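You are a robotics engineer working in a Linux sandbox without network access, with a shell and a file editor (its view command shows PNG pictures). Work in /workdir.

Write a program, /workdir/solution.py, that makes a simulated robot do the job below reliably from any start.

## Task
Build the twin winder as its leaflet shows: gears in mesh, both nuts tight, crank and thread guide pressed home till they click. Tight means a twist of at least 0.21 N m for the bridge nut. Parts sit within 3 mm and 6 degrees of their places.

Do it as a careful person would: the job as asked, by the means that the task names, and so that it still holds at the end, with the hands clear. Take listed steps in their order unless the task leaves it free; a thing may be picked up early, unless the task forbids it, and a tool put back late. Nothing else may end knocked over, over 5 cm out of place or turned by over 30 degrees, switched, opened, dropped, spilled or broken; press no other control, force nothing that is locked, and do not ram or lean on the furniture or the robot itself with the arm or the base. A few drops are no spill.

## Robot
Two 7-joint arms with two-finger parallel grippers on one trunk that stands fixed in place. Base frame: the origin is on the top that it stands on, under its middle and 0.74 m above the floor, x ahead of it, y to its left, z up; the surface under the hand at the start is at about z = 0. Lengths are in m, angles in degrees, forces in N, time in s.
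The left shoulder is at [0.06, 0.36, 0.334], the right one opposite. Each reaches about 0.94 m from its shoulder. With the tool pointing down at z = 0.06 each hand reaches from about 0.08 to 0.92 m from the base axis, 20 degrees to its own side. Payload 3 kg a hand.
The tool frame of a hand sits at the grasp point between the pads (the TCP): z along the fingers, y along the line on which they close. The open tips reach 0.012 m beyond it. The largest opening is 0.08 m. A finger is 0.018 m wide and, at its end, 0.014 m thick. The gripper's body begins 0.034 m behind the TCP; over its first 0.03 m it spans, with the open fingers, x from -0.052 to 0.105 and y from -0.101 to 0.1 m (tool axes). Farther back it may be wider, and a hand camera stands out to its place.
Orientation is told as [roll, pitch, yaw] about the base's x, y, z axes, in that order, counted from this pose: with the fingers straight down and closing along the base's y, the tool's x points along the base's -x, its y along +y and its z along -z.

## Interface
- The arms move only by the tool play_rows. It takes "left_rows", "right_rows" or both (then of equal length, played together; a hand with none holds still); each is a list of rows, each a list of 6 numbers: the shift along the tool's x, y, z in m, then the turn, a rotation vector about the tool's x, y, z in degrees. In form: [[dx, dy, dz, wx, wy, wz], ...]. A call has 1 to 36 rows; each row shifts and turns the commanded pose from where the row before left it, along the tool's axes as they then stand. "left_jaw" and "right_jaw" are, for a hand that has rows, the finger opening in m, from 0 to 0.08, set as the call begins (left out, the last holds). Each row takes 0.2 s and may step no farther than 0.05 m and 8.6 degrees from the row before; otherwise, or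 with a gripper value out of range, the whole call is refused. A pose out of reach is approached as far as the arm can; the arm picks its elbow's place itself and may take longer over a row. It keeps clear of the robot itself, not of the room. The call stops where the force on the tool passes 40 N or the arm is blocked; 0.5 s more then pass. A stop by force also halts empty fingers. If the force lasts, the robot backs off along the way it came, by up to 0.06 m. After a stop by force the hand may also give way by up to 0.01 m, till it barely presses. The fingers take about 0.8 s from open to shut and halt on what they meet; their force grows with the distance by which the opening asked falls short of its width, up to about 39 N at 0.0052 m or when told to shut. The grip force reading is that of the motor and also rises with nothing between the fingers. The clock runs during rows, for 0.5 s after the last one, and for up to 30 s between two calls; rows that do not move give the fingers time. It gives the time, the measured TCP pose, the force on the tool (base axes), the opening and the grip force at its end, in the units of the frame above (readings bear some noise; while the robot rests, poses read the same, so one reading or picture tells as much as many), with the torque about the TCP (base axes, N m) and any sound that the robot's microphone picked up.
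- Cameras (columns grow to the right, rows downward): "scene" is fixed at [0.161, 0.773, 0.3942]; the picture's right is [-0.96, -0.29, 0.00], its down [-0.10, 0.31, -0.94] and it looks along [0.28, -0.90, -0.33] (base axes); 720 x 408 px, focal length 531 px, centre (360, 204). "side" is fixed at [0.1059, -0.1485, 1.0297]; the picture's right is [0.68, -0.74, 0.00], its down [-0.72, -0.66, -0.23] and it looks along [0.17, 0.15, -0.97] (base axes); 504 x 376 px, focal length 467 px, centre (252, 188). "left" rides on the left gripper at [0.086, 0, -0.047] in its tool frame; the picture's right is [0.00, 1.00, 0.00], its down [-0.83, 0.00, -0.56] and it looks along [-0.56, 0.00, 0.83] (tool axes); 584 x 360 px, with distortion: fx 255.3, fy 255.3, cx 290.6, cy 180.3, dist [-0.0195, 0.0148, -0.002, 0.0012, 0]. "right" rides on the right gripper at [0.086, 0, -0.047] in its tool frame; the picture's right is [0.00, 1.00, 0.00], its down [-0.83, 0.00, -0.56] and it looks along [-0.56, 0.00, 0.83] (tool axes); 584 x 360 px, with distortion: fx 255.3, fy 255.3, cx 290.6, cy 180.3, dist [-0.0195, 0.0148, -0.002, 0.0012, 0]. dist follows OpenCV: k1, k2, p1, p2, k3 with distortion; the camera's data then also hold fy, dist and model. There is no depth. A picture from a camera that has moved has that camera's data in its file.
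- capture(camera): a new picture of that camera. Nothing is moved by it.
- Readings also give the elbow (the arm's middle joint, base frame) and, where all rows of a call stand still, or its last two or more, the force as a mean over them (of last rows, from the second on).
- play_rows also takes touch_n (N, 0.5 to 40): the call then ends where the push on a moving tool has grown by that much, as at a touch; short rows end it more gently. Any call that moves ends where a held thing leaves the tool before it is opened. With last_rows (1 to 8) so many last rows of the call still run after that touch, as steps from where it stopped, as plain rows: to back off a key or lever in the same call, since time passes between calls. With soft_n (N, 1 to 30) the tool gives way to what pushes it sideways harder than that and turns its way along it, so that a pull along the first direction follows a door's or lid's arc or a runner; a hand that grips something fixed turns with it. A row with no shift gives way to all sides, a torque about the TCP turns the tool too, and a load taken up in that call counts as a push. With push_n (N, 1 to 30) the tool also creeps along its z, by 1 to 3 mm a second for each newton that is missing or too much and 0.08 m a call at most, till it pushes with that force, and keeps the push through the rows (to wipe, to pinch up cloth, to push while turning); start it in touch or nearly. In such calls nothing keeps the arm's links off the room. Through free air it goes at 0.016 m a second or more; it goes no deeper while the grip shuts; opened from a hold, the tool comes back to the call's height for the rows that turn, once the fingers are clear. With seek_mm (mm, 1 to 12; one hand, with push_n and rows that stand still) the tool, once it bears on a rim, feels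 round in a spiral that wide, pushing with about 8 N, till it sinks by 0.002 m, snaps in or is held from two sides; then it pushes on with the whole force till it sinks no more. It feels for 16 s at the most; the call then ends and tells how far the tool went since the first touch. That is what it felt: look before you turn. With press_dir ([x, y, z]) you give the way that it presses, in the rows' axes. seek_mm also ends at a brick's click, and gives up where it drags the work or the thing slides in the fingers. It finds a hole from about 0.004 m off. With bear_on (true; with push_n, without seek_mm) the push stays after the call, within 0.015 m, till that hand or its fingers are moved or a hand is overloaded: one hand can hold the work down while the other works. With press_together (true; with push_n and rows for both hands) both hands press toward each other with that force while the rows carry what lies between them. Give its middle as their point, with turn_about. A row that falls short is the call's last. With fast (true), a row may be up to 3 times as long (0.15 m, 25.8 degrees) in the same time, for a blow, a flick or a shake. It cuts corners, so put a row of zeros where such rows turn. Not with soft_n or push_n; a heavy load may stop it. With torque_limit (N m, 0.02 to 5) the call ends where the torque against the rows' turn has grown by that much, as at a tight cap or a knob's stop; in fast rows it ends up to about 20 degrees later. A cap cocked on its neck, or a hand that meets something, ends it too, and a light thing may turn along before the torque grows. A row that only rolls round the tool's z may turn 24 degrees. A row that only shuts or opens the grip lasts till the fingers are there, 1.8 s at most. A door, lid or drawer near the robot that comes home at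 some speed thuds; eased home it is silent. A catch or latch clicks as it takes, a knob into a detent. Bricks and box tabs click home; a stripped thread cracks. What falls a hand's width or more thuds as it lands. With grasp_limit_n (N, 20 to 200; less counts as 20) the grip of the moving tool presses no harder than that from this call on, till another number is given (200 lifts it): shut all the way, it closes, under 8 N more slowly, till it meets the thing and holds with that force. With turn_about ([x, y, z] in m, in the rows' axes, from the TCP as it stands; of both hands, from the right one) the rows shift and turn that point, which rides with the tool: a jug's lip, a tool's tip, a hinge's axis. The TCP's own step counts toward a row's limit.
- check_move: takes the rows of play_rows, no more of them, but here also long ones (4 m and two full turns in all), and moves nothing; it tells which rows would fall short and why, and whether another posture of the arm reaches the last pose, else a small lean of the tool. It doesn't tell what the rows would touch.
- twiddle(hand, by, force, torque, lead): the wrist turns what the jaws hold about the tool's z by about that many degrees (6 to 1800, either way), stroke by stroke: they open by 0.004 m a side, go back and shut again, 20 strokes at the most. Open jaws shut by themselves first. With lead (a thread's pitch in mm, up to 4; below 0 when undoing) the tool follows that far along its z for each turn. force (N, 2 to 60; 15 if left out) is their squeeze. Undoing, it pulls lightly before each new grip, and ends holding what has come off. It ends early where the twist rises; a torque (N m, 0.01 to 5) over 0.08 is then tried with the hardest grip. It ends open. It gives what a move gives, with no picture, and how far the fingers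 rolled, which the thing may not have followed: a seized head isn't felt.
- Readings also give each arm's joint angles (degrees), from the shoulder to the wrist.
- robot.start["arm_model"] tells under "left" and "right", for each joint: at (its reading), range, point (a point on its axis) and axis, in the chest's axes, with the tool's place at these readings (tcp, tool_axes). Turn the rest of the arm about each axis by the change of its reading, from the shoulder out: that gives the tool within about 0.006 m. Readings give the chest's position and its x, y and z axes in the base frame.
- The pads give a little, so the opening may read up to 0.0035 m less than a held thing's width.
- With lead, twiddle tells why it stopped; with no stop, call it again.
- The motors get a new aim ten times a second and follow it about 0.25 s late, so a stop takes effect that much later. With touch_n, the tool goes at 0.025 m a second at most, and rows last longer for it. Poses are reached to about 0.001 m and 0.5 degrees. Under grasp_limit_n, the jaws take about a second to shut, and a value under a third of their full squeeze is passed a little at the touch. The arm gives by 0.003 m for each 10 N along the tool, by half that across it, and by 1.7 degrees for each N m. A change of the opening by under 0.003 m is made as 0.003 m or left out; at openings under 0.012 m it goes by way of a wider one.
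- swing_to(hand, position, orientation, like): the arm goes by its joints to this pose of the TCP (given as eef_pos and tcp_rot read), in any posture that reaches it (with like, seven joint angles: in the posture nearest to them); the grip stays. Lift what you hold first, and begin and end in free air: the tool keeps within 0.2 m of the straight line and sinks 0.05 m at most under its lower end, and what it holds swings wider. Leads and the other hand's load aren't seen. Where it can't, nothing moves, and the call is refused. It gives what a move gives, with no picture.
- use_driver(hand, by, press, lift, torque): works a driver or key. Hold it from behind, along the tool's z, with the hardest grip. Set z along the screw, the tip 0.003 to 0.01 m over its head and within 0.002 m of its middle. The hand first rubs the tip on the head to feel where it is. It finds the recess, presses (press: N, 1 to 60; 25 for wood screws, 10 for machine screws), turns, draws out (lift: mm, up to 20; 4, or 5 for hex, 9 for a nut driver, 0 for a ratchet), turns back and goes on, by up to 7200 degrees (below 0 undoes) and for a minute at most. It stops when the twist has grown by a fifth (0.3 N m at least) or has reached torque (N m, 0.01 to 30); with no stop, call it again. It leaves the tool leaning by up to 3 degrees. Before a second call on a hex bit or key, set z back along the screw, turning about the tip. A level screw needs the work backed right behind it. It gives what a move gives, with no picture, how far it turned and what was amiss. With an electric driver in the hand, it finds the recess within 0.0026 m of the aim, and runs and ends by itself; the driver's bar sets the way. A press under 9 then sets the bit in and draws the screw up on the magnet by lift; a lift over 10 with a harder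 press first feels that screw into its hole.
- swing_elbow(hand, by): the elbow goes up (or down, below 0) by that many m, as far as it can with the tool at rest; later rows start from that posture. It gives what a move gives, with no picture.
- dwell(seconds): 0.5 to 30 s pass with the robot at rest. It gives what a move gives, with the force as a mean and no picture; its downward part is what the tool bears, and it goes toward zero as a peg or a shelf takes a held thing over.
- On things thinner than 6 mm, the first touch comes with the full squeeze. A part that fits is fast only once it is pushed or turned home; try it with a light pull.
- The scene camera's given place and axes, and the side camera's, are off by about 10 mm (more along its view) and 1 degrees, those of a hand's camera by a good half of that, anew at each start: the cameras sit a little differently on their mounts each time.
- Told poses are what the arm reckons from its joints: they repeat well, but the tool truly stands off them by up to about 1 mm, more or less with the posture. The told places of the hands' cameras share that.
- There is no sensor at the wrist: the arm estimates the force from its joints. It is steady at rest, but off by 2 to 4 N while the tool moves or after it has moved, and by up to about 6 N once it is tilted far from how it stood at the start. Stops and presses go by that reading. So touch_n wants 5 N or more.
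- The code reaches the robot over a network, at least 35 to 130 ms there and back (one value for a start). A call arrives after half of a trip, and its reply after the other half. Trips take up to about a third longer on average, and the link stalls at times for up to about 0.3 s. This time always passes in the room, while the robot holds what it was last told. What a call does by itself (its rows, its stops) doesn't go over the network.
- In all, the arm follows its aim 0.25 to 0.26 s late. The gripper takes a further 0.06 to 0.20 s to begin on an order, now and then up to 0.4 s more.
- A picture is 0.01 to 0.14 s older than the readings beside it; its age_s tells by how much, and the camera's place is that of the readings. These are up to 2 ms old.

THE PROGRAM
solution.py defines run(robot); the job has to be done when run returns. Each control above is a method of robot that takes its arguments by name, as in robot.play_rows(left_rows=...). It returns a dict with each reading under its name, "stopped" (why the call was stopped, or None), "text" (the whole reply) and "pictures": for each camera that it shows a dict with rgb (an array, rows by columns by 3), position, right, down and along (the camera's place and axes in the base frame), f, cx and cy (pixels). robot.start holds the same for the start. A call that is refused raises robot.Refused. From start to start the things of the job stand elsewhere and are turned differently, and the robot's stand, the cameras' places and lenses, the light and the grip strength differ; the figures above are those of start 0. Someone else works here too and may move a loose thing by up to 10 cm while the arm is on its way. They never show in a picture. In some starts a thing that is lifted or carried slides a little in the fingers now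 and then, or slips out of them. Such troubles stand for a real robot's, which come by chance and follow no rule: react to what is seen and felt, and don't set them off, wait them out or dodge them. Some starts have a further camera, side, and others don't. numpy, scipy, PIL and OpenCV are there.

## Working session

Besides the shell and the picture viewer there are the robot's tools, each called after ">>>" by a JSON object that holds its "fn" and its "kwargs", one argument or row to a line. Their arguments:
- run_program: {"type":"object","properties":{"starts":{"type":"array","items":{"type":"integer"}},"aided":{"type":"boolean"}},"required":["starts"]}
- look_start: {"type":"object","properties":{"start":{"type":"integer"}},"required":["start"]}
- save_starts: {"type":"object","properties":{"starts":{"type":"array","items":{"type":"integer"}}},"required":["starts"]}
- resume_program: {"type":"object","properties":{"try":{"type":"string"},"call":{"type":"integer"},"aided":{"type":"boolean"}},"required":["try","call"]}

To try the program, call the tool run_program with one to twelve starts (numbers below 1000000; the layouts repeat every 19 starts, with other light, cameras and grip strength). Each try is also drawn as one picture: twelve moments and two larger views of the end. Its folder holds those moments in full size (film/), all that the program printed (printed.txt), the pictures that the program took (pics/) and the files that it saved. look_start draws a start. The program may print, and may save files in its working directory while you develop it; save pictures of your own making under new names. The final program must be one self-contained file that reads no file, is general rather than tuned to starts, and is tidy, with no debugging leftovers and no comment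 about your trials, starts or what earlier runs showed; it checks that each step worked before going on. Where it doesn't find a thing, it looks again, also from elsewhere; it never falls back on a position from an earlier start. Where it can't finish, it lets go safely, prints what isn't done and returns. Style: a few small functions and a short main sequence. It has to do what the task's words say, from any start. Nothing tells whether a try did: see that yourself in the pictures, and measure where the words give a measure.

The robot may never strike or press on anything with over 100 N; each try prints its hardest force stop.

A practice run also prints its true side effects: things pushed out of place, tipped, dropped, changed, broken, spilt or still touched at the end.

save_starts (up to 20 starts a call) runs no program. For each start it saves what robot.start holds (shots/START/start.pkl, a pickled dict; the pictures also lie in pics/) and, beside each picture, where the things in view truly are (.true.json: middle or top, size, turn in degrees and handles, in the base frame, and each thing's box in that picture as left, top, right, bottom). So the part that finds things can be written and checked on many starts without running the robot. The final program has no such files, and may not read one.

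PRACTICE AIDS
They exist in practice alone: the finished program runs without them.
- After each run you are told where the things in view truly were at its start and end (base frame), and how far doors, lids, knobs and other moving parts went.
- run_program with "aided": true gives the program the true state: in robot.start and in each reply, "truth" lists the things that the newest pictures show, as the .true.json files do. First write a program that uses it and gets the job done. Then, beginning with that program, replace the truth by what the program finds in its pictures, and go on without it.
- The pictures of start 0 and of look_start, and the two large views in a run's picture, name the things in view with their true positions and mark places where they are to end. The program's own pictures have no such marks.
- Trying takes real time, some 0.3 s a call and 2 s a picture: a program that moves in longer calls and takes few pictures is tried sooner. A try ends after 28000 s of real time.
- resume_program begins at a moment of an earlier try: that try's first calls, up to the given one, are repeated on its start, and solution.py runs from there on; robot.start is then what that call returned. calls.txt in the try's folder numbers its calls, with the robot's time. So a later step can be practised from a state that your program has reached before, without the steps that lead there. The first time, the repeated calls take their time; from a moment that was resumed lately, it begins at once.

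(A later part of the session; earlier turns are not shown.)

```bash
cd /workdir && cat src/d_see.py src/f_arm.py
```

```text
# ---------------------------------------------------------------- seeing


class View:
    """An undistorted picture with the camera's pose. `screens` are the shapes that may hide things in it."""

    def __init__(self, picture, arm):
        self.lens = np.array([[picture["f"], 0, picture["cx"]],
                              [0, picture.get("fy", picture["f"]), picture["cy"]], [0, 0, 1]])
        self.size = picture["rgb"].shape[1::-1]
        maps = cv2.initUndistortRectifyMap(self.lens, np.array(picture.get("dist", np.zeros(5)), float), None,
                                           self.lens, self.size, cv2.CV_32FC1)
        self.rgb = cv2.remap(np.ascontiguousarray(picture["rgb"]), *maps, cv2.INTER_CUBIC,
                             borderMode=cv2.BORDER_REPLICATE)
        self.log = np.log(cv2.GaussianBlur(self.rgb.astype(np.float32), (0, 0), 0.6) + 40)
        self.told = shift(*np.multiply(picture["position"], 1000))
        axes = np.transpose([picture["right"], picture["down"], picture["along"]])
        self.told[:3, :3] = Rotation.from_matrix(axes).as_matrix()
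        self.screens = []
        self.correct(arm)

    def correct(self, arm):
        self.pose, self.palette = arm.told_error @ self.told @ arm.mount_error, arm.palette

    def pixels(self, in_camera):
        return (in_camera @ self.lens.T)[..., :2] / np.maximum(in_camera[..., 2:], 1e-3)

    def project(self, points):
        return self.pixels(apply(inv(self.pose), points))

    def on_level(self, pixels, level):
        rays = np.c_[pixels, np.ones(len(pixels))] @ inv(self.lens).T @ self.pose[:3, :3].T
        return self.pose[:3, 3] + rays * (level - self.pose[2, 3]) / np.minimum(rays[:, 2:], -0.01)

    def paints(self):
        return self.palette[tuple(cv2.split(cv2.GaussianBlur(self.rgb, (0, 0), 0.6) // 4))]

    def blurred(self, image=None):
        """This view with its picture, or another in its place, blurred enough to smooth a gear's teeth."""
        view = copy.copy(self)
        view.log = cv2.GaussianBlur(self.log if image is None else image, (0, 0), 1.6)
        return view

    def shows(self, points, screens=()):
        pixels = self.project(points)
        shown = ((pixels > 4) & (pixels < np.subtract(self.size, 5))).all(-1)
        for shape, pose in [*self.screens, *screens]:
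            local = apply(inv(pose), np.r_[points[shown], [self.pose[:3, 3]]])
            shown[shown] = ~shape.hides(local[:-1], local[-1])
        return shown


def sample(image, pixels):
    """Image values at an array of places that has two leading axes."""
    return cv2.remap(image, pixels.astype(np.float32), None, cv2.INTER_LINEAR, borderMode=cv2.BORDER_REPLICATE)


def palette_for(mat_colour):
    """A table of the likeliest paint for every colour, for a camera that shows the mat in this log colour."""
    colours = np.log(np.indices((64, 64, 64)).transpose(1, 2, 3, 0) * 4 + 41.5) - mat_colour
    colours = colours @ [[1 / 3, 1, 0.5], [1 / 3, -1, 0.5], [1 / 3, 0, -1]]
    return np.argmax([(8 + (((colours - paint[:3]) / paint[3:]) ** 2).sum(-1)) ** -6 / np.prod(paint[3:])
                      for paint in PAINTS.values()], 0).astype(np.uint8)


def outline_in(view, shape, pose, screens=()):
    """The shape's visible edge points (in its own frame), their pixels and their normals in the picture."""
    relative = inv(view.pose) @ pose
    points, tangents = shape.contour(inv(relative)[:3, 3])
    shown = view.shows(apply(pose, points), screens)
    points, tangents = points[shown], tangents[shown]
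    pixels = view.pixels(apply(relative, points))
    along = unit(view.pixels(apply(relative, points + 0.1 * tangents)) - pixels)
    return points, pixels, along[:, ::-1] * [1, -1]


def nearest_edges(view, pixels, normals, reach):
    """How far along each normal the best edge lies, and how clear it is."""
    steps = np.arange(-reach - 1, reach + 1.1, 0.5)
    profile = sample(view.log, pixels[:, None] + steps[:, None] * normals[:, None])
    slope = norm(profile[:, 2:] - profile[:, :-2], axis=-1)
    before, peak, after = slope[:, :-2], slope[:, 1:-1], slope[:, 2:]
    clear = (peak >= before) * (peak > after) * peak ** 2 / (peak ** 2 + 0.05 ** 2)
    best = np.arange(len(pixels)), (clear * np.exp(-(steps[2:-2] / reach) ** 2)).argmax(1)
    between = 0.25 * (after - before)[best] / np.maximum((2 * peak - before - after)[best], 1e-6)
    return steps[2:-2][best[1]] + np.clip(between, -0.25, 0.25), clear[best]


def fit(shape, views, model, spread, reaches, screens=(), start=0.0):
    """Finds the numbers for which model(numbers, view), the shape's pose, lies on the pictures' edges.

    `spread` tells how far from zero each number is expected, `reaches` how far to look for edges in each round.
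    """
    spread = np.array(spread, float)
    numbers = np.zeros(len(spread)) + start
    for reach in reaches:
        slopes, misses, weights = [np.zeros((0, len(spread)))], [[]], [[]]
        for view in views:
            points, pixels, normals = outline_in(view, shape, model(numbers, view), screens)
            if len(points):
                varied = np.array([model(numbers + 0.01 * step, view) for step in np.eye(len(spread))])
                slopes.append(((view.project(apply(varied, points)) - pixels) * normals).sum(-1).T / 0.01)
                miss, clear = nearest_edges(view, pixels, normals, reach)
                misses.append(miss)
                weights.append(clear)
        slopes, misses, weights = map(np.concatenate, (slopes, misses, weights))
        step = np.zeros(len(spread))
        for tolerance in (reach, reach / 2, reach / 4, reach / 4):
            weighed = slopes.T * weights / (1 + ((misses - slopes @ step) / tolerance) ** 2) ** 2 / reach ** 2
            step = np.linalg.solve(weighed @ slopes + np.diag(spread ** -2), weighed @ misses - numbers / spread ** 2)
        numbers = numbers + step
    return numbers


def likeness(shape, pose, views, screens=()):
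    """From 0 to 1: how well the pictures' edges and paints bear out that the shape is there."""
    edges, paints = [np.zeros(5)], [[0]]
    for view in views:
        _, pixels, normals = outline_in(view, shape, pose, screens)
        if len(pixels):
            miss, clear = nearest_edges(view, pixels, normals, 2.5)
            edges.append(clear * np.exp(-(miss / 1.5) ** 2))
        points, paint = shape.surface((inv(pose) @ view.pose)[:3, 3], pose[2, :3])
        shown = view.shows(apply(pose, points), screens)
        columns, rows = view.project(apply(pose, points[shown])).round().astype(int).T
        paints.append(view.paints[rows, columns] == paint[shown])
    return np.concatenate(edges).mean() * min(1, 0.5 + 1.2 * np.concatenate(paints).mean())


def closest_views(views, point, count):
    views = [view for view in views if view.shows(point[None])[0]]
    return sorted(views, key=lambda view: norm(view.pose[:3, 3] - point))[:count]


class PaintCloud:
    """For each small cell over the table: the share of the views that show each paint there."""
    CELL, CORNER, CELLS = 2.5, np.array([-60, -640, -2.5]), (280, 480, 36)

    def __init__(self, views, ground):
        self.ground = ground(np.mgrid[:self.CELLS[0], :self.CELLS[1], :1].T[0] * self.CELL + self.CORNER)
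        votes = np.zeros((*self.CELLS[::-1], PART_PAINTS + 1), np.uint8)
        for view in views:
            grid = np.mgrid[3:view.size[0]:6, 3:view.size[1]:6].T
            open_table = view.shows(view.on_level(grid.reshape(-1, 2), 0)).reshape(grid.shape[:2])
            usable = cv2.resize(cv2.erode(open_table.astype(np.uint8), None), view.size)
            marks = np.dstack([view.paints == paint for paint in range(PART_PAINTS)] + [usable]) * usable[..., None]
            for level, layer in enumerate(votes):
                to_picture = view.lens @ (inv(view.pose) @ shift(*self.CORNER) @ shift(z=level * self.CELL))[:3]
                layer += cv2.warpPerspective(marks, to_picture[:, [0, 1, 3]] * [self.CELL, self.CELL, 1],
                                             self.CELLS[:2], flags=cv2.WARP_INVERSE_MAP | cv2.INTER_NEAREST)
        for layer in votes:
            layer[:] = layer * np.float32(255) / (layer[..., -1:] + np.float32(1))
        self.shares = votes

    def cells(self, points):
        cells = np.clip((points - self.CORNER) / self.CELL + 0.5, 0, np.subtract(self.CELLS, 1)).astype(int)
        return cells[..., 2], cells[..., 1], cells[..., 0]

    def lumps(self, paint, radius):
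        """The places where the paint is thick over about that radius, the thickest first."""
        shares = ndimage.uniform_filter(self.shares[..., paint], (2, 3, 3))
        thick = cv2.GaussianBlur((shares.max(0) / 255) ** 3, (0, 0), 0.6 * radius / self.CELL)
        rows, columns = np.nonzero((thick == ndimage.maximum_filter(thick, 11)) & (thick > 0.06))
        cells = np.c_[columns, rows, np.average(np.indices((self.CELLS[2], len(rows)))[0], 0,
                                                (shares[:, rows, columns] + 1.0) ** 8)]
        return cells[np.argsort(-thick[rows, columns])] * self.CELL + self.CORNER

    def rise(self, points):
        """How far each set of points has to go up to rest on the ground."""
        return (self.ground[self.cells(points)[1:]] - points[..., 2]).max(-1)

    def best_pose(self, shape, place, turns):
        """The resting pose near the place in which the shape's upper faces best match the paints, and how well."""
        skin = shape.skin[np.linspace(0, len(shape.skin) - 1, 80).astype(int)]
        turns = turns @ shift(*-shape.centre[0])
        points = apply(turns, skin[:, :3] - skin[:, 3:6])[:, None]
        rims = apply(turns, shape.rims[::3, :3])[:, None]
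        weights = np.clip(turns[:, None, 2, :3] @ skin[:, 3:6].T + 0.3, 0, 1)
        places = np.tile(place, (len(turns), 1))
        for stride in (4.5, 1.5) if shape.radius[0] < 20 else (22, 6, 1.5):
            places = places[:, None] + stride * flat_grid(2)
            places[..., 2] += self.rise(places[:, :, None] + rims)
            shares = self.shares[(*self.cells(places[:, :, None] + points), shape.paints[skin[:, 6].astype(int)])]
            scores = (shares * weights).sum(-1) / weights.sum(-1) / 255
            places = places[np.arange(len(turns)), scores.argmax(1)]
        best = scores.max(1).argmax()
        return scores.max(), shift(*places[best]) @ turns[best]


def flat_grid(count):
    return np.mgrid[-count:count + 1, -count:count + 1, :1].reshape(3, -1).T.astype(float)


def best_shift(shape, pose, views, offsets, screens=()):
    """The pose, shifted by that offset which puts most of its outline on edges."""
    scores = np.zeros(len(offsets))
    for view in views:
        points, _, normals = outline_in(view, shape, pose, screens)
        if len(points):
            pixels = view.project(apply(pose, points) + offsets[:, None])
            across, along = (((sample(view.log, pixels + step) - sample(view.log, pixels - step)) ** 2).sum(-1)
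                             for step in (normals, normals[:, ::-1] * [1, -1]))
            scores += (across / (across + 4 * along + 0.1 ** 2)).sum(1)
    return shift(*offsets[np.argmax(scores - 1e-3 * norm(offsets, axis=1))]) @ pose

# ---------------------------------------------------------------- the robot's body

SIDES = ("left", "right")
CAMERA_AT, CAMERA_ALONG = np.array([86.0, 0, -47]), np.array([-0.562, 0, 0.827])
PALM = Shape(box(23, 102, -57, -34), box(31, 104, -122, -56), box(12, 19, -74, -39, x=-41),
             box(19, 15, -82, -40, x=95), box(30, 7, -102, -62, x=55), rod(47, -290, -100),
             box(45, 45, -165, -110, x=-22, y=22), spacing=14)
TRUNK = Shape(rod(52, 0, 80), box(102, 32, 76, 108, x=-25), box(35, 20, 100, 250, x=-25),
              box(60, 20, 250, 1000, x=-80), spacing=20)
FOOT = Shape(rod(76, 0, 145), box(95, 100, 0, 30, x=-60), box(80, 75, 0, 110, x=-55), rod(62, 145, 260), spacing=30)


@functools.cache
def fingers(opening):
    return Shape(*(box(half_x, (outer - inner) / 2, foot, top, y=side * (opening + inner + outer) / 2)
                   for side in (-1, 1) for half_x, inner, outer, foot, top in
                   ((9, 0, 14.5, -6.5, 12), (10, 8, 20, -15, -6.5), (10.5, 12, 27, -36, -15))), spacing=5)


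def hand_at(tool, opening):
    return [(PALM, tool), (fingers(round(opening)), tool)]


def clearance(moving, standing, limit=12.0):
    """The least gap between (shape, poses) pairs and (shape, pose) pairs, for each of the poses."""
    least = np.full(len(moving[0][1]), limit)
    for shape, poses in moving:
        inverses = inv(poses)
        for other, pose in standing:
            small, large, ways = (shape, other, inv(pose) @ poses) if shape.size < other.size else (other, shape, inverses @ pose)
            near = np.flatnonzero((least > -3) & (large.distance(apply(ways, small.middle[None]))[:, 0] < small.size + limit))
            if len(near):
                points = (np.float32(ways[near, :3]).reshape(-1, 4) @ small.points).reshape(len(near), 3, -1)
                x, y, z = (abs(points[:, i] - float(large.middle[i])) < float(large.half[i]) + limit for i in range(3))
                index, at = np.nonzero(x & y & z)
                np.minimum.at(least, near[index], large.distance(points[index, :, at]))
    return least


class Chain:
    """One arm's kinematics, with balls for its links. Joint angles come in batches."""

    def __init__(self, model, chest):
        self.at, self.range = np.array(model["at"]), np.array(model["range"])
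        self.points = apply(chest, np.multiply(model["point"], 1000))
        self.axes = unit(np.array(model["axis"]) @ chest[:3, :3].T)
        self.cross = np.cross(self.axes[:, None], -np.eye(3))
        self.tool = shift(*np.multiply(model["tcp"], 1000))
        self.tool[:3, :3] = Rotation.from_matrix(np.transpose(model["tool_axes"])).as_matrix()
        self.tool = chest @ self.tool
        shoulder, _, upper, elbow, wrist = self.points[:5]
        forearm = self.axes[4] * ((elbow - wrist) @ self.axes[4])
        outward = self.axes[5] * np.sign(np.cross(self.tool[:3, 3] - wrist, self.tool[:3, 2]) @ self.axes[5])
        balls = [*((0, shoulder + k * self.axes[1], 68) for k in (-70, 0, 70)), (0, shoulder - [0, 0, 100], 75),
                 *((2, shoulder + k * (upper - shoulder), 68) for k in (0.35, 0.6, 0.85)),
                 *((2, elbow + k * self.axes[3], 62) for k in (-55, 55)),
                 *((4, wrist + k * forearm, 60) for k in (0.85, 0.65)),
                 *((4, wrist + k * forearm + out * outward, 50) for k, out in ((0.45, 35), (0.22, 75), (0, 80), (0, 0))),
                 *((6, self.tool[:3, 3] - back * self.tool[:3, 2], 52) for back in (245, 170))]
        self.links, self.centres, self.radii = map(np.array, zip(*balls))
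        self.foot = shift(*shoulder[:2])

    def motions(self, joints):
        """How each link has moved from where the model shows it."""
        angles = np.radians(joints - self.at)[..., None, None]
        moves = np.zeros((*joints.shape, 4, 4))
        moves[..., :3, :3] = np.eye(3) + np.sin(angles) * self.cross + (1 - np.cos(angles)) * (self.cross @ self.cross)
        moves[..., :3, 3] = self.points - (moves[..., :3, :3] @ self.points[..., None])[..., 0]
        moves[..., 3, 3] = 1
        for i in range(1, 7):
            moves[:, i] = moves[:, i - 1] @ moves[:, i]
        return moves

    def balls(self, joints):
        return apply(self.motions(joints)[:, self.links], self.centres[:, None])[:, :, 0]

    def margin(self, joints):
        return np.minimum(joints - self.range[:, 0], self.range[:, 1] - joints)

    def solve(self, targets, joints, rounds, relax=0.0):
        """Joint angles for the tool poses and whether they reach. `relax` eases them away from their ends."""
        for i in range(rounds):
            moves = self.motions(joints)
            tool = moves[:, 6] @ self.tool
            miss = np.c_[(targets - tool)[:, :3, 3] / 300, np.radians(rotvec(targets[:, :3, :3] @ tool[:, :3, :3].mT))]
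            axes = (moves[..., :3, :3] @ self.axes[..., None])[..., 0]
            levers = tool[:, None, :3, 3] - apply(moves, self.points[:, None])[:, :, 0]
            slopes = np.concatenate([np.cross(axes, levers) / 300, axes], -1)
            ease = np.exp((self.range[:, 0] - joints) / 12) - np.exp((joints - self.range[:, 1]) / 12)
            free = np.clip(self.margin(joints) / 25, 0.02, 1)[..., None] ** 2
            ease = (ease - joints * [0, 0, 0.002, 0, 0, 0, 0])[..., None] * relax * (i < rounds - 5)
            jacobian = np.swapaxes(slopes, 1, 2)
            push = np.linalg.solve(jacobian @ (free * slopes) + 0.0003 * np.eye(6), miss[..., None] - jacobian @ ease)
            step = np.degrees((ease + free * slopes @ push)[..., 0])
            joints = np.clip(joints + step / np.maximum(1, abs(step).max(1, keepdims=True) / 30),
                             self.range[:, 0] + 2, self.range[:, 1] - 2)
        return joints, norm(miss, axis=1) < 0.004

    def seeds(self, targets):
        """A spread of postures that face the targets, as starting points for solve."""
        postures = np.array([[0, 10, 0, 130, 0, 40, 0], [0, 20, 0, 110, 70, 50, 0], [0, 20, 0, 110, -70, 50, 0],
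                             *([0, lean, a, 155, b, 55, 0] for a in (-70, 70) for lean, b in ((45, -1.2 * a), (-45, 1.2 * a)))], float)
        joints = np.tile(postures, (len(targets), 1))
        targets = np.repeat(targets, len(postures), 0)

        def bearing(poses):
            return np.degrees(np.arctan2(*(poses[:, 1::-1, 3] - self.points[0, 1::-1]).T))

        joints[:, 0] = wrapped((bearing(targets) - bearing(self.motions(joints)[:, 6] @ self.tool)) * self.axes[0, 2])
        rest = inv(self.motions(joints)[:, 6] @ self.tool) @ targets
        roll = np.degrees(np.arctan2(rest[:, 1, 0] - rest[:, 0, 1], rest[:, 0, 0] + rest[:, 1, 1]))
        middle = self.range[6].mean()
        joints[:, 6] = middle + wrapped(roll * (self.axes[6] @ self.tool[:3, 2]) - middle)
        return np.clip(joints, *self.range.T).reshape(-1, len(postures), 7)

    def tools(self, joints):
        return self.motions(joints)[:, 6] @ self.tool

    def own_room(self, joints, furniture):
        """The least gap of the links to the furniture, and of the wrist and hand to the upper arm."""
        balls = self.balls(joints)
        gaps = [shape.distance(apply(inv(pose), balls[:, 7:])) - self.radii[7:] for shape, pose in furniture]
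        gaps.append((norm(balls[:, 11:, None] - balls[:, None, :6], axis=-1) - self.radii[:6]).min(2) - self.radii[11:])
        gaps.append(PALM.distance(apply(inv(self.tools(joints)), balls[:, :6])) - self.radii[:6])
        return np.hstack(gaps).min(1)

    def shared_room(self, joints, other, other_joints):
        """The least gap between this arm and the other one, but for that between the two hands."""
        mine, theirs = self.balls(joints), other.balls(other_joints)
        gaps = [(norm(mine[:, :, None] - theirs[:, None], axis=-1) - self.radii).min(2),
                PALM.distance(apply(inv(self.tools(joints)), theirs)),
                PALM.distance(apply(inv(other.tools(other_joints)), mine))]
        return (np.min(gaps, 0) - self.radii).min(1)
```

```bash
cd /workdir && cat src/g_robot.py src/h_bench.py src/i_survey.py
```

```text
# ---------------------------------------------------------------- driving one arm

REST = np.array([0, 20, 0, 100, 0, 85, 0])


class Setback(Exception):
    """A step did not work out as planned."""


class Arm:
    """An arm's readings and moves. `aim` is the pose last commanded, `load` the part in its fingers."""

    def __init__(self, robot, side):
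        self.robot, self.side = robot, side
        self.mount_error, self.told_error = np.eye(4), np.eye(4)
        self.palette = self.load = self.grasp = self.other = None
        chest = shift(*np.multiply(robot.start["chest position"], 1000))
        chest[:3, :3] = Rotation.from_matrix(np.transpose(robot.start["chest axes"])).as_matrix()
        self.chain = Chain(robot.start["arm_model"][side], chest)
        self.outward = np.sign(self.chain.foot[1, 3])
        self.read(robot.start)

    def read(self, reply, aim=None):
        self.reply, self.joints = reply, np.array(reply[f"{self.side}_joint angles"])
        self.gap, self.force = reply[f"{self.side}_finger_gap"] * 1000, np.array(reply[f"{self.side}_force"])
        self.tool = shift(*np.multiply(reply[f"{self.side}_eef_pos"], 1000))
        self.tool[:3, :3] = Rotation.from_euler("xyz", reply[f"{self.side}_tcp_rot"], degrees=True).as_matrix()
        self.tool = self.told_error @ self.tool @ FLIP
        self.aim = self.tool if aim is None or reply["stopped"] else aim
        return reply

    def parked(self):
        return self.tool[1, 3] * self.outward > 500 and abs(self.joints - REST)[1:].max() < 10

    def rest(self, work=np.eye(4)):
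        """A posture out of the other arm's way. Where that works near this shoulder, it faces right away."""
        x, y = (self.chain.foot - work)[:2, 3]
        if np.hypot(x, y) > 280 and self.parked():
            return self.joints
        bearing = 70 if np.hypot(x, y) > 280 else np.clip(np.degrees(np.arctan2(y * self.outward, x)) % 360, 70, 158)
        return np.r_[bearing * self.outward * round(self.chain.axes[0, 2]), REST[1:]]

    def move(self, *targets, step=30.0, jaw=None, wait=0, **options):
        """Goes straight from pose to pose, by at most `step` a row, and waits at the last for so many rows."""
        rows = []
        for start, end in itertools.pairwise([self.aim, *targets]):
            way = inv(start) @ end
            count = int(max(norm(way[:3, 3]) / step, norm(rotvec(way)) / min(8, 2 * step))) + 1
            spin = rotvec(way) / count
            rows += [[*(turn(*-i * spin)[:3, :3] @ way[:3, 3] / count / 1000), *spin] for i in range(count)]
        options[f"{self.side}_rows"] = np.r_[rows, np.zeros((wait, 6))].tolist()
        if jaw is not None:
            options[f"{self.side}_jaw"] = float(np.clip(jaw, 0, 80)) / 1000
        if "push_n" in options:
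            options["press_dir"] = (-self.aim[2, :3]).tolist()
        return self.read(self.robot.play_rows(**options), None if "push_n" in options else targets[-1])

    def swing(self, joints):
        target = self.chain.tools(joints[None])[0]
        angles = Rotation.from_matrix((target @ FLIP)[:3, :3]).as_euler("xyz", degrees=True)
        return self.read(self.robot.swing_to(hand=self.side, position=(target[:3, 3] / 1000).tolist(),
                                             orientation=angles.tolist(), like=joints.tolist()),
                         self.told_error @ target)

    def view(self):
        view = View(self.robot.capture(camera=self.side)["pictures"][self.side], self)
        view.screens.append((fingers(round(self.gap)), self.tool))
        return view

# ---------------------------------------------------------------- the bench: what stands where, and how to get about


class Bench:
    """Both arms and all that is known about the things in front of them."""

    def __init__(self, robot):
        self.robot, self.arms = robot, [Arm(robot, side) for side in SIDES]
        self.arms[0].other, self.arms[1].other = self.arms[::-1]
        self.plate, self.parts = None, [Part(kind) for kind, _ in STEPS]

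    def furniture(self):
        body = [(TABLE, np.eye(4)), (TRUNK, np.eye(4)), *((FOOT, arm.chain.foot) for arm in self.arms)]
        return body if self.plate is None else [*body, (LEAFLET, self.plate @ LEAFLET_POSE), (CLOTH, self.plate)]

    def things(self, *but):
        kit = [] if self.plate is None else [(shape, self.plate) for shape in (MAT, HOLDERS, PLATE)]
        return kit + [(part.shape, part.pose) for part in self.parts if part.pose is not None and part not in but]

    def around(self, point, radius, *but):
        """What stands on the table or the mat within that radius of the point."""
        return [(shape, pose) for shape, pose in self.things(*but)[1:] + self.furniture()[1:5]
                if shape.distance(apply(inv(pose), point[None]))[0] < radius]

    def ground(self, points):
        """The height of the table, the mat or a holder under each point."""
        x, y, _ = np.moveaxis(apply(inv(self.plate), points), -1, 0)
        return np.max([high[2] * ((x > low[0]) & (x < high[0]) & (y > low[1]) & (y < high[1]))
                       for shape in (MAT, HOLDERS) for low, high in zip(shape.low, shape.high)], 0)

    def room(self, arm, joints, other_joints):
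        return np.minimum(arm.chain.own_room(joints, self.furniture()),
                          arm.chain.shared_room(joints, arm.other.chain, np.atleast_2d(other_joints)))

    def postures(self, arm, paths, other_joints):
        """For each path of tool poses: how awkward it is at best, and the posture at its start."""
        seeds = arm.chain.seeds(paths[:, -1])
        chosen, costs = [seeds.reshape(-1, 7)], []
        for poses in np.repeat(paths, seeds.shape[1], 0).swapaxes(0, 1)[::-1]:
            joints, reached = arm.chain.solve(poses, chosen[-1], *((9, 0) if costs else (22, 0.15)))
            room = self.room(arm, joints, other_joints)
            strain = (10 / arm.chain.margin(joints).min(1)) ** 2 + (10 / np.maximum(room, 1)) ** 2
            costs.append(np.where(reached & (room > 2), strain + abs(joints[:, [2, 4]]).sum(1) / 100, np.inf))
            chosen.append(joints)
        costs = np.max(costs, 0).reshape(seeds.shape[:2])
        best = np.arange(len(paths)), costs.argmin(1)
        return costs[best], chosen[-1].reshape(seeds.shape)[best]

    def is_free(self, arm, start, end):
        """Whether the arm and its load keep clear of everything between two postures."""
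        joints = np.linspace(start, end, 24)[1:-1]
        tools = arm.chain.tools(joints)
        moving = hand_at(tools, arm.gap) + ([(arm.load.shape, tools @ arm.load.in_hand)] if arm.load else [])
        standing = self.furniture() + self.things(arm.load) + hand_at(arm.other.tool, arm.other.gap)
        return self.room(arm, joints, arm.other.joints).min() > 0 and clearance(moving, standing).min() > 5

    def travel(self, arm, joints):
        """Swings to the posture, by way of another one if need be."""
        if abs(joints - arm.joints).max() < 1:
            return
        halfway = (arm.joints + joints) / 2
        raised = [np.array([q[0] + q[2], lean, 0, 115 - lean, 0, 65, halfway[6]])
                  for lean in (0, 15, -15) for q in (halfway, joints, arm.joints, 0 * joints)]
        for route in [[joints], *([via, joints] for via in raised)]:
            if all(self.is_free(arm, *leg) for leg in zip([arm.joints, *route], route)):
                try:
                    if not any(arm.swing(posture)["stopped"] for posture in route):
                        return
                except self.robot.Refused as refusal:
                    log("refused", refusal)
        raise Setback(f"the {arm.side} arm found no way")

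    def go_best(self, arm, paths, costs=0.0):
        """Travels to the start of the best of the paths and tells which it is."""
        strain, joints = self.postures(arm, paths, arm.other.joints)
        best = np.argmin(strain + costs)
        if not np.isfinite((strain + costs)[best]):
            raise Setback(f"out of the {arm.side} arm's reach")
        self.travel(arm, joints[best])
        return best

    def park(self, arm):
        self.travel(arm, arm.rest())

    def view(self, arm):
        view = arm.view()
        view.screens += self.furniture()[1:5] + hand_at(arm.other.tool, arm.other.gap)
        return view

    def look(self, arm, point, distance, bearing, slant=34):
        """A view of the point, as nearly as can be towards that bearing and at that slant from straight down."""
        offsets = np.array(list(itertools.product(range(-180, 180, 20), (0, -15, 15), (0, 40, 100))))
        tools = np.array([shift(*point) @ turn(z=bearing + yaw) @ turn(y=34 - slant + pitch) @ FLIP
                          @ shift(*-CAMERA_AT - (distance + more) * CAMERA_ALONG) for yaw, pitch, more in offsets])
        standing = [*self.furniture(), (TABLE, shift(z=PARTS_TOP)), *hand_at(arm.other.tool, arm.other.gap)]
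        free = clearance(hand_at(tools, arm.gap), standing, 20) >= 20
        self.go_best(arm, tools[free, None], norm(offsets[free] / [40, 20, 60], axis=1))
        return self.view(arm)

# ---------------------------------------------------------------- finding the plate and the parts


def blue_patch(view):
    """The mask of the largest blue area."""
    red, _, blue = cv2.split(view.log)
    blueness = blue - red - np.median(blue - red)
    mask = ndimage.binary_opening(blueness > 0.6 * np.percentile(blueness, 99), iterations=2)
    labels, _ = ndimage.label(mask)
    return ndimage.binary_fill_holes(labels == np.bincount(labels[mask], minlength=2)[1:].argmax() + 1)


def rough_plate(view):
    """Where the blue patch puts the plate, or None if it has not the plate's size."""
    points = view.on_level(np.argwhere(blue_patch(view).T), PLATE_TOP)
    centre, sides, angle = cv2.minAreaRect(points[:, :2].astype(np.float32))
    if np.allclose(sorted(sides), (120, 240), atol=40):
        return shift(*centre) @ turn(z=wrapped(angle + 90 * (sides[0] > sides[1]), 180))
    return None


def find_plate(bench):
    for (x, y), arm in itertools.product(((330, 0), (330, 200), (500, 0), (500, 200)), bench.arms):
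        bench.park(arm.other)
        bench.plate = rough_plate(bench.look(arm, (x, y * arm.outward, 0), 450, -60 * arm.outward))
        if bench.plate is not None:
            return
    raise Setback("the base plate is not to be seen")


def mat_colour(views, plate):
    points = np.array([(x, y, MAT_TOP) for x in range(-135, 150, 20) for y in range(-340, 350, 20)])
    points = apply(plate, points[HOLDERS.distance(points) > 15])
    return np.median(np.vstack([sample(view.log, view.project(points)[None])[0][view.shows(points)] for view in views]), 0)


def calibrate(bench, arm):
    """Learns from views of the plate how the arm's camera sits on its mount and how it shows colours."""
    def plate_as_seen(x, view):
        return view.told @ inv(view.told @ nudge(x[:6])) @ level @ nudge(x[6:])

    looks = ((-170, 250, 34), (-140, 230, 10), (-110, 330, 58), (-80, 240, 34), (-50, 230, 8), (-10, 320, 55),
             (25, 230, 12), (70, 250, 34))
    views = [bench.look(arm, bench.plate[:3, 3], distance, bearing * arm.outward, slant) for bearing, distance, slant in looks]
    level = shift(*bench.plate[:2, 3]) @ turn(z=yaw_of(bench.plate))
    patches = [view.blurred(np.dstack(3 * [blue_patch(view)]).astype(np.float32)) for view in views if view.pose[2, 2] > -0.92]
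    spread = [5, 5, 15, 0.7, 0.7, 0.7, 20, 20, 1.5, 0.05, 0.05, 3]
    found = fit(PLATE, patches, plate_as_seen, spread, [40, 30, 20, 12, 8])
    found = fit(PLATE, views, plate_as_seen, spread, [10, 8, 6, 5, 4, 3, 3, 2, 2, 2], start=found)
    seen = level @ nudge(found[6:])
    if arm.other.palette is None:
        bench.plate = shift(*seen[:2, 3]) @ turn(z=yaw_of(seen))
    arm.mount_error, arm.told_error = nudge(found[:6]), shift(*(bench.plate - seen)[:3, 3])
    arm.palette = palette_for(mat_colour(views, bench.plate))
    arm.read(arm.reply)
    for view in views:
        view.correct(arm)
    return views


def tour(bench, arm):
    """Views of the table from all round, as far as this arm gives them."""
    views = []
    for x, y, bearing in ((-130, -100, -150), (-170, -250, -130), (60, -250, -70), (100, 0, -30), (110, 250, 10),
                          (20, 330, 90), (-60, 400, 170), (-150, 200, -170), (-60, 170, -100)):
        point = (bench.plate[0, 3] + x, bench.plate[1, 3] / 2 + y * arm.outward - 30, 0)
        with contextlib.suppress(Setback):
            views.append(bench.look(arm, point, 310, bearing * arm.outward))
    return views


def middle_of(shape, pose):
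    return apply(pose, shape.middle[None])[0]


def refit(shape, pose, views, reaches, screens):
    pivot = shift(*middle_of(shape, pose))
    spread = [4, 4, 0.3, 0.1, 0.1, 10] if tilt_of(pose) < 1 else [4, 4, 3, 15, 15, 15]
    found = fit(shape, views, lambda x, _: pivot @ nudge(x) @ inv(pivot) @ pose, spread, reaches, screens)
    return pivot @ nudge(found) @ inv(pivot) @ pose


def settle(shape, pose, views, screens):
    """A resting part's pose, refined on the pictures' edges, after its likeness."""
    if shape.toothless is not shape:
        phases = [pose @ turn(z=shape.period * i / 4) for i in range(4)]
        pose = max(phases, key=lambda phase: likeness(shape, phase, views[:3], screens))
    if shape.reversible and tilt_of(pose) > 90:
        pose = pose @ shift(*shape.middle) @ FLIP @ shift(*-shape.middle)
    pose = refit(shape, pose, views, [3, 2.5, 2, 1.5], screens)
    return likeness(shape, pose, views, screens), pose


def shake_down(shape, pose, views, screens, tries):
    """The best pose that the part settles to from this one and from some near it."""
    random, blurred = np.random.default_rng(0), [view.blurred() for view in views]
    best = settle(shape, pose, views, screens)
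    for shake in random.normal(0, [2, 2, 1, 12, 12, 20], (tries, 6)) * (np.arange(tries) > 0)[:, None]:
        pivot = shift(*apply(best[1], shape.centre)[0])
        pose = refit(shape.toothless, pivot @ nudge(shake) @ inv(pivot) @ best[1], blurred, [10, 8, 6, 4], screens)
        best = max(best, settle(shape, pose, views, screens), key=first)
        if best[0] > 0.7:
            break
    return best


def turns_at(shape, tilt):
    """Sets of ways in which the shape may lie at this tilt, each set going once round the vertical."""
    yaws = range(0, 360 if tilt % 180 or shape.period > 90 else 1, 15 if shape.size < 100 else 4)
    rolls = range(0, 360 if tilt % 180 and shape.period > 90 else 1, 90)
    return [np.array([turn(z=yaw) @ turn(y=tilt) @ turn(z=roll) for yaw in yaws]) for roll in rolls]


def sightings(bench, shape, cloud, views, tilts):
    """For each lump of its paint that nothing known explains: how well the shape fits there, and its pose."""
    for place in cloud.lumps(shape.paints[0], min(shape.radius[0], 25)):
        close, known = closest_views(views, place, 6), bench.around(place, 70)
        if len(close) < 2 or place[2] > 60 or bench.around(place, 2):
            continue
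        guesses = [cloud.best_pose(shape, place, turns) for tilt in tilts for turns in turns_at(shape, tilt)]
        found = []
        for _, pose in sorted((guess for guess in guesses if guess[0] > 0.22), key=first)[-3:]:
            offsets = 1.5 * flat_grid(6)
            offsets[:, 2] = cloud.rise(apply(pose, shape.rims[:, :3]) + offsets[:, None])
            found.append(shake_down(shape, best_shift(shape.toothless, pose, close, offsets, known), close, known, 1))
        if found:
            score, pose = max(found, key=first)
            yield shake_down(shape, pose, close, known, 10) if 0.33 < score < 0.7 and any(tilts) else (score, pose)


def recognise(bench, views):
    """Finds the parts whose poses are not known: those that stand upright first, as most do."""
    cloud, found = PaintCloud(views, bench.ground), []
    for tilts, least in (([0], 0.6), ([25, 45, 70, 90, 105, 120, 145, 180], 0.48)):
        for shape in dict.fromkeys(part.shape for part in bench.parts if part.pose is None):
            found += [(*sighting, shape) for sighting in sightings(bench, shape, cloud, views, tilts)]
        for score, pose, shape in sorted(found, key=first, reverse=True):
            missing = [part for part in bench.parts if part.pose is None and part.shape is shape]
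            if missing and score > least and clearance([(shape, pose[None])], bench.things()[3:])[0] > -3:
                missing[0].pose = pose; missing[0].score = score
    return found


def survey(bench):
    find_plate(bench)
    views = []
    for arm in bench.arms:
        bench.park(arm.other)
        views += calibrate(bench, arm) + tour(bench, arm)
    bar = next(part for part in bench.parts if part.kind == "bar")
    sleepers = bench.plate @ shift(125, 0, 19)
    score, pose = settle(bar.shape, sleepers, closest_views(views, sleepers[:3, 3], 6), [])
    bar.pose = pose if score > 0.6 else None
    recognise(bench, views)
    return views
```

```bash
cd /workdir && cat src/j_plan.py
```

```text
# ---------------------------------------------------------------- choosing how to hold a part and where to take it

HOVER, STANDOFF, RISES = 175, 38, (0, 2.7, 5, 6.5)
# Frames whose y axes are the ways in which the fingers may close on a part.
ROUND = [turn(z=spin) for spin in range(0, 360, 15)]
ENDS = [turn(x=90), turn(x=-90)]
ALONG_X = [turn(z=90), turn(z=-90)]
# Where a part can be held: the pads' middle, the width there and the ways to close. The first is the best.
HOLDS = {"bush": [(0, 0, 18, 16, ROUND), (0, 0, 12, 16, ROUND), (0, 0, 3, 16, ROUND), (0, 0, 9, 18, ENDS)],
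         "big gear": [(0, 0, 49, 8, ROUND), (0, 0, 62, 8, ROUND), (0, 0, 3, 8, ROUND), (0, 0, 20, 61, ROUND)],
         "spindle gear": [(0, 0, 36, 15, ROUND), (0, 0, 48, 8, ROUND), (0, 0, 19, 26, ROUND), (0, 0, 3, 8, ROUND)],
         "idler gear": [(0, 0, 36, 15, ROUND), (0, 0, 49, 8, ROUND), (0, 0, 20, 38, ROUND), (0, 0, 3, 8, ROUND)],
         "spacer": [(0, 0, 26, 18, ROUND), (0, 0, 6, 18, ROUND), (0, 0, 16, 32, ENDS)],
         "bar": [(0, -20, 7, 32, [turn(y=roll) @ way for roll in (0, -13, -16) for way in ALONG_X])],
         "nut": [(0, 0, 13, 29.4, ROUND), (0, 0, 7, 14, ENDS)],
         "guide": [(0, 0, 46, 18, ROUND), (0, 0, 23, 10, ROUND), (0, 0, 26.5, 53, ENDS), (0, 0, 4, 10, ROUND)],
         "crank": [(0, 0, 10.5, 20, ROUND), (13.7, 0, 11, 47.3, ALONG_X), (30, 0, 23, 14.6, ROUND), (0, 0, 5.5, 11, ENDS)],
         **{f"{colour} reel": [(0, 0, 38, 31, ROUND), (0, 0, 10, 31, ROUND), (0, 0, 24, 48, ENDS)] for colour in COLOURS},
         **{f"{colour} bobbin": [(0, 0, 11, 25, ROUND), (0, 0, 6.5, 13, ENDS)] for colour in COLOURS}}
# The tilts at which a part may be set down on the mat, where it cannot just stand or lie.
RESTS = {"big gear": [26], "idler gear": [40], "spindle gear": [], "guide": [], "bar": []}


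@dataclass(eq=False)
class Grasp:
    """The tool's pose in the part's frame, the width held and the opening to come in with."""
    tool: np.ndarray
    width: float
    opening: float
    cost: float


@dataclass(eq=False)
class Goal:
    """Poses of a part that differ by level shifts and turns only, and how unwelcome each is."""
    name: str
    poses: np.ndarray
    costs: np.ndarray = 0.0


def hovering(tools):
    tools = tools.copy()
    tools[..., 2, 3] = np.maximum(tools[..., 2, 3], HOVER)
    return tools


def spun(pose, period=15.0):
    """The pose, turned all the way round the vertical through it."""
    pivot = shift(*pose[:3, 3])
    return np.array([pivot @ turn(z=spin) for spin in np.arange(0, 359, period)]) @ inv(pivot) @ pose


def slant_cost(tools):
    return ((180 - tilt_of(tools)) / 35) ** 2 + (3 * tools[..., 2, 1]) ** 2


def tightness(bench, tools, opening, *but):
    """How awkward it is for the hand to be at each of the poses, for lack of room."""
    room, raised = clearance(hand_at(np.r_[tools, shift(z=5) @ tools], opening),
                             bench.things(*but) + bench.furniture(), 6.0).reshape(2, -1)
    return np.where(np.minimum(room, raised) > 0.8, (6 - raised) ** 2 / 10, np.inf)


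def strain(bench, arm, tools, standoff=0):
    """How awkward it is for the arm to come down to each of the poses, and its postures above them."""
    paths = np.stack([hovering(tools @ shift(z=-standoff)), tools], 1)
    return bench.postures(arm, paths, arm.other.rest(tools[0]))


def bite(shape, grips, width):
    """The area over which the shape meets the pad that has less of it."""
    pads = [flat_grid(4)[:, [0, 2, 1]] * 2 + [0, side * (width / 2 - 2), 3] for side in (1, -1)]
    return 4 * np.min([(shape.distance(apply(grips, pad)) < 0).sum(1) for pad in pads], 0)


def grasps_of(bench, part):
    """The grasps for which there is room round the part."""
    up = part.pose[2, :3]
    for rank, (*point, width, ways) in enumerate(HOLDS[part.kind]):
        ways = turn(z=np.degrees(np.arctan2(up[1], up[0])) * (ways is ROUND)) @ ways
        turns = np.vstack([ways @ turn(y=lean) @ FLIP @ shift(z=-3) for lean in np.arange(-180, 180, 7.5)])
        turns = turns[(tilt_of(part.pose @ turns) > 125) & (slant_cost(part.pose @ turns) < 3.5)]
        grips = np.vstack([shift(*point + rise * up) @ turns for rise in RISES])
        tools, area = part.pose @ grips, bite(part.shape, grips, width)
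        costs = rank + (np.repeat(RISES, len(turns)) / 5.5) ** 4 + (35 / (area + 1)) ** 2 + slant_cost(tools)
        costs[(area < 24) | (clearance(hand_at(tools, width + 5), [(part.shape, part.pose)], 1.0) < 0.5)] = np.inf
        order = np.argsort(costs)[:min(np.isfinite(costs).sum(), 400)]
        for chunk in np.array_split(order, len(order) // 100 + 1):
            poses = np.r_[tools[chunk], tools[chunk] @ shift(z=-STANDOFF)]
            wide, narrow = (tightness(bench, poses, width + spare, part).reshape(2, -1).max(0) + costs[chunk] + 7 / spare
                            for spare in (14, 7))
            yield from (Grasp(grip, width, width + (14 if a < b else 7), min(a, b))
                        for grip, a, b in zip(grips[chunk], wide, narrow) if b < np.inf)


def seat_goals(part, seat):
    """The part on its seat, in all the ways that look the same."""
    poses = spun(seat, part.shape.period or 15)
    ends = [np.eye(4)] + part.shape.reversible * [shift(*part.shape.middle) @ FLIP @ shift(*-part.shape.middle)]
    return [Goal("seat", poses @ end) for end in ends]


def free_spots(bench, part):
    """The roomiest spot of the mat on either side of the plate."""
    for side in (1, -1):
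        spots = apply(bench.plate, np.array([(x, side * y, 22) for x in range(-110, 100, 15) for y in range(0, 320, 15)]))
        room = np.min([shape.distance(apply(inv(pose), spots)) for shape, pose in bench.things(part)[1:]], 0)
        yield spots[np.argmax(np.minimum(room, 70) - norm(spots - [330, 0, 0], axis=1) / 50 - abs(spots[:, 0] - 330) / 8)]


def mat_goals(bench, part, tilt):
    """The part set down on the mat at this tilt; if that is far from upright, so that it can be raised from there."""
    axis = unit(np.cross(part.pose[:3, 2] + [1e-6, 0, 0], [0, 0, 1]))
    pose = turn(*axis * (tilt_of(part.pose) - tilt)) @ part.pose
    points = apply(pose, part.shape.rims[:, :3])
    pose = shift(*-middle_of(part.shape, pose)[:2], MAT_TOP - points[:, 2].min()) @ pose
    hold = shift(*apply(pose, np.array([HOLDS[part.kind][0][:3]]))[0]) @ turn(z=np.degrees(np.arctan2(axis[0], -axis[1])))
    raisings = [hold @ turn(y=slant) @ turn(z=yaw) @ FLIP @ shift(z=-20) for slant, yaw in ((45, 0), (22, 180))]
    for spot in free_spots(bench, part):
        places = spun(shift(*spot[:2]))
        costs = 8.0 * (norm((places @ pose - part.pose)[:, :3, 2:] * [100, 1], axis=(1, 2)) < 70)
        for tools in [places @ raising for raising in raisings if tilt > 60]:
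            effort = np.min([strain(bench, arm, tools, STANDOFF)[0] for arm in bench.arms], 0)
            costs += np.minimum(effort + tightness(bench, tools, 40, part), 4)
        yield Goal("mat", places @ pose, costs)


def plan_landing(bench, arm, part, goal, grasp):
    """The cost of the best way to bring the part so held to the goal, its pose there and the posture above."""
    tools = goal.poses @ grasp.tool
    costs = goal.costs + tightness(bench, shift(z=1) @ tools, grasp.width + 7, part)
    free = np.flatnonzero(costs < np.inf)
    if not len(free):
        return np.inf, None, None
    strains, joints = strain(bench, arm, tools[free])
    best = np.argmin(costs[free] + strains)
    return costs[free[best]] + strains[best], goal.poses[free[best]], joints[best]


def plan_move(bench, part, grasps, goals):
    """The cheapest way to bring the part to one of the goals: its cost, the arm, grasp, first posture and goal."""
    options = sorted(((grasp.cost + slant_cost(goal.poses[0] @ grasp.tool), grasp, goal) for goal in goals
                      for grasp in grasps if tilt_of(goal.poses[0] @ grasp.tool) > 89), key=first)[:400]
    best, landings = (np.inf,), {}
    while options and options[0][0] + 1 < best[0]:
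        batch, options, plans = options[:40], options[40:], []
        tools = part.pose @ np.array([grasp.tool for _, grasp, _ in batch])
        for arm in bench.arms:
            plans += [(cost + effort + 0.5 * arm.parked(), arm, grasp, joints, goal)
                      for (cost, grasp, goal), effort, joints in zip(batch, *strain(bench, arm, tools, STANDOFF))]
        for cost, arm, grasp, joints, goal in sorted(plans, key=first):
            if cost + 0.3 < best[0] and len(landings) < 60:
                round_goal = part.shape.period < 90 and abs(goal.poses[0, 2, 2]) > 0.999
                key = arm, goal, tuple(grasp.tool[2].round(1)) if round_goal else grasp
                if key not in landings:
                    landings[key] = plan_landing(bench, arm, part, goal, grasp)[0]
                best = min(best, (cost + landings[key], arm, grasp, joints, goal), key=first)
    return best


def plan_next(bench, part, seat):
    """The move that takes the part to its seat, or else to a place from where that is easier."""
    grasps, tilt = list(grasps_of(bench, part)), tilt_of(part.pose)
    choices = [(0, seat_goals(part, seat))]
    if "gear" in part.kind and tilt > 15:
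        choices.append((4, [Goal("rack", np.vstack([spun(bench.plate @ shift(x, RACK_Y, 11), 30) for x in RACK_XS]))]))
    choices += [(3 + rest / 12, mat_goals(bench, part, rest)) for rest in RESTS.get(part.kind, [0, 15, 22, 90]) if rest < tilt - 20]
    best = (np.inf,)
    for toll, goals in [*choices, (11, mat_goals(bench, part, tilt))]:
        if toll + 2 < best[0]:
            cost, *move = plan_move(bench, part, grasps, list(goals))
            best = min(best, (toll + cost, *move), key=first)
    if best[0] == np.inf:
        raise Setback(f"the {part.kind} is out of reach")
    log("plan", part.kind, part.pose[:3,3].round(), int(tilt), best[4].name, int(tilt_of(best[4].poses[0])), round(best[0], 1), best[1].side, 'slant', int(180-tilt_of(part.pose@best[2].tool)), int(180-tilt_of(best[4].poses[0]@best[2].tool)), 'at', best[2].tool[:3,3].round(), int(best[2].opening), best[3].astype(int))
    return best[1:]
```

```bash
cd /workdir && cat src_old1/j_hold.py | sed -n '/def locate/,$p'; echo ------; cat k_seat_old.py; echo -----; cat s_test2.py
```

```text
def locate(bench, part, views):
    """Refines the part's pose in new views, and forgets it if they don't show the part there."""
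    screens = bench.around(part.pose[:3, 3], 120, part)
    pose = best_shift(part.shape, part.pose, views, flat_grid(4), screens)
    score, pose = settle(part.shape, pose, views, screens)
    log("  locate", round(score, 2), (pose - part.pose)[:3, 3], rotvec(inv(part.pose) @ pose))
    part.pose = pose if score > 0.33 else None
    if part.pose is None:
        raise Setback(f"the {part.kind} is not where it was")


def check_hold(arm):
    if arm.gap < arm.grasp.width - 5:
        raise Setback(f"the {arm.load.kind} is not in the fingers")


def take(bench, arm, part, grasp, opening):
    """From some way off: looks, comes in and closes the fingers on the part."""
    views = [bench.view(arm)]
    wanted = part.pose @ grasp.tool
    locate(bench, part, views)
    arm.move(part.pose @ grasp.tool @ shift(z=-40), jaw=opening)
    locate(bench, part, [*views, bench.view(arm)])
    arm.move(part.pose @ grasp.tool @ shift(z=-30))
    if arm.move(part.pose @ grasp.tool, step=10, touch_n=9)["stopped"]:
        raise Setback(f"the fingers met something beside the {part.kind}")
    arm.move(arm.aim, jaw=0)
    arm.load, arm.grasp, part.in_hand = part, grasp, inv(arm.tool) @ part.pose
    check_hold(arm)


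def pick(bench, part, seat):
    arm, grasp, opening, joints = plan_pick(bench, part, seat)
    bench.travel(arm.other, arm.other.rest(part.pose))
    bench.travel(arm, joints)
    take(bench, arm, part, grasp, opening)
    part.pose = None
    arm.move(hovering(arm.aim), step=20)
    check_hold(arm)
    return arm
------

# ---------------------------------------------------------------- putting a part in its place


@dataclass
class Fit:
    """How far above its seat a part first meets its mate, and the push (N) and twist that work it home."""
    entry: float
    push: float
    twist: float


FITS = {"bush": Fit(9, 20, 8), "gear": Fit(14, 7, 4), "spacer": Fit(50, 12, 6), "bar": Fit(42, 12, 0.4),
        "nut": Fit(10, 6, 0), "guide": Fit(12, 28, 4), "reel": Fit(41, 10, 6), "bobbin": Fit(16, 12, 6),
        "crank": Fit(10, 28, 4)}


def fit_of(part):
    return FITS[part.kind.split()[-1]]


def sight_load(arm, view):
    """Learns how the part sits in the fingers. One view tells its height poorly, so small changes of that are ignored."""
    part, held = arm.load, arm.tool @ arm.load.in_hand

    def slid(x, _=None):
        return shift(*x[:3]) @ arm.tool @ turn(*x[3:]) @ part.in_hand

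    found = fit(part.shape, [view], slid, [3, 3, 3, 1, 3, 3], [6, 4, 3, 2, 2])
    log("  free", found)
    if abs(found[2]) < 1.8:
        found = fit(part.shape, [view], slid, [3, 3, 0.1, 0.5, 2, 3], [3, 2, 2], start=found)
    part.in_hand = inv(arm.tool) @ slid(found)
    log("  hand", found, round(likeness(part.shape, arm.tool @ part.in_hand, [view]), 2))


def sight_plate(bench, view, screens=()):
    """The plate's pose as this view has it."""
    def moved(x, _=None):
        return bench.plate @ shift(*x[:2]) @ turn(z=x[2])

    found = fit(PLATE, [view], moved, [2, 2, 0.5], [5, 3, 2, 2], [*bench.things()[3:], *screens])
    log("  plate", found)
    return moved(found)


def enter(bench, arm, place):
    part, way = arm.load, fit_of(arm.load)
    arm.move(shift(z=way.entry + 10) @ bench.plate @ place @ inv(part.in_hand))
    check_hold(arm)
    view = bench.view(arm)
    sight_load(arm, view)
    seat = sight_plate(bench, view, [(part.shape, arm.tool @ part.in_hand)]) @ place
    shot(bench, view, [(part.shape, arm.tool @ part.in_hand), (PLATE, seat @ inv(place))])
    tool = seat @ inv(part.in_hand)
    log("  want", tool[:3, 3])
    arm.move(shift(z=way.entry + 4) @ tool, shift(z=-4) @ tool, step=3, touch_n=7)
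    log("  height", round((arm.tool - tool)[2, 3], 1))
    if (arm.tool - tool)[2, 3] > way.entry - 2:
        arm.move(arm.aim, wait=3, push_n=10, seek_mm=3)
        log("  height", round((arm.tool - tool)[2, 3], 1))
    return (arm.tool - tool)[2, 3]


def work_home(arm):
    held, way = arm.tool @ arm.load.in_hand, fit_of(arm.load)
    twists = [held @ turn(z=way.twist * side) @ inv(arm.load.in_hand) for side in (1, -1, 1, -1, 0)]
    arm.move(*twists, step=2, wait=3, push_n=way.push)
    log("  foot", (arm.tool @ arm.load.in_hand)[:3, 3])


def release(arm):
    part, arm.load = arm.load, None
    part.pose = arm.tool @ part.in_hand
    arm.move(arm.aim, jaw=arm.grasp.width + 7)
    arm.move(arm.tool @ shift(z=-45))
-----
import sys
sys.path.insert(0,'/workdir')
from harness import *
def put(b,arm,place):
    part=arm.load
    c,tool,q=plan_seating(b,arm,part,b.plate@place,arm.grasp); log('put',part.kind,round(c,1),P(tool))
    b.travel(arm,q); place=inv(b.plate)@tool@inv(arm.grasp.tool); arm.place=place; checkpoint(b,'above '+part.kind)
    h=enter(b,arm,place)
    if part.kind=='nut':
        checkpoint(b,'nut on')
        for i in range(3):
            arm.read(b.robot.twiddle(hand=arm.side,by=720,lead=1.5,torque=0.3)); log(arm.reply['text'][-500:])
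    elif h>0.8: work_home(arm)
    release(arm); part.fitted=True
    v=b.view(arm); seat=sight_plate(b,v)@place; scr=b.things(part)
    pose=best_shift(part.shape,seat,[v],np.arange(-2,15,.5)[:,None]*[0,0,1],scr); log('  seated',(pose-seat)[2,3],round(likeness(part.shape,pose,[v],scr),2),round(likeness(part.shape,seat,[v],scr),2))
    shot(b,v,[(part.shape,pose)],scr); part.pose=b.plate@place
    arm.move(hovering(arm.aim)); checkpoint(b,'done '+part.kind)
def nxt(b,kind): return next(p for p in b.parts if p.kind==kind and not p.fitted)
def run(robot):
    b=begin(robot); last=None
    for kind,place in STEPS[:12]:
        part=nxt(b,kind)
        if 'gear' in kind:
            if last: place=place@turn(z=-90+part.shape.period*(0.5-(yaw_of(inv(b.plate)@last.pose)-90)/last.shape.period))
            last=part
        put(b,pick(b,part,b.plate@place),place)
```

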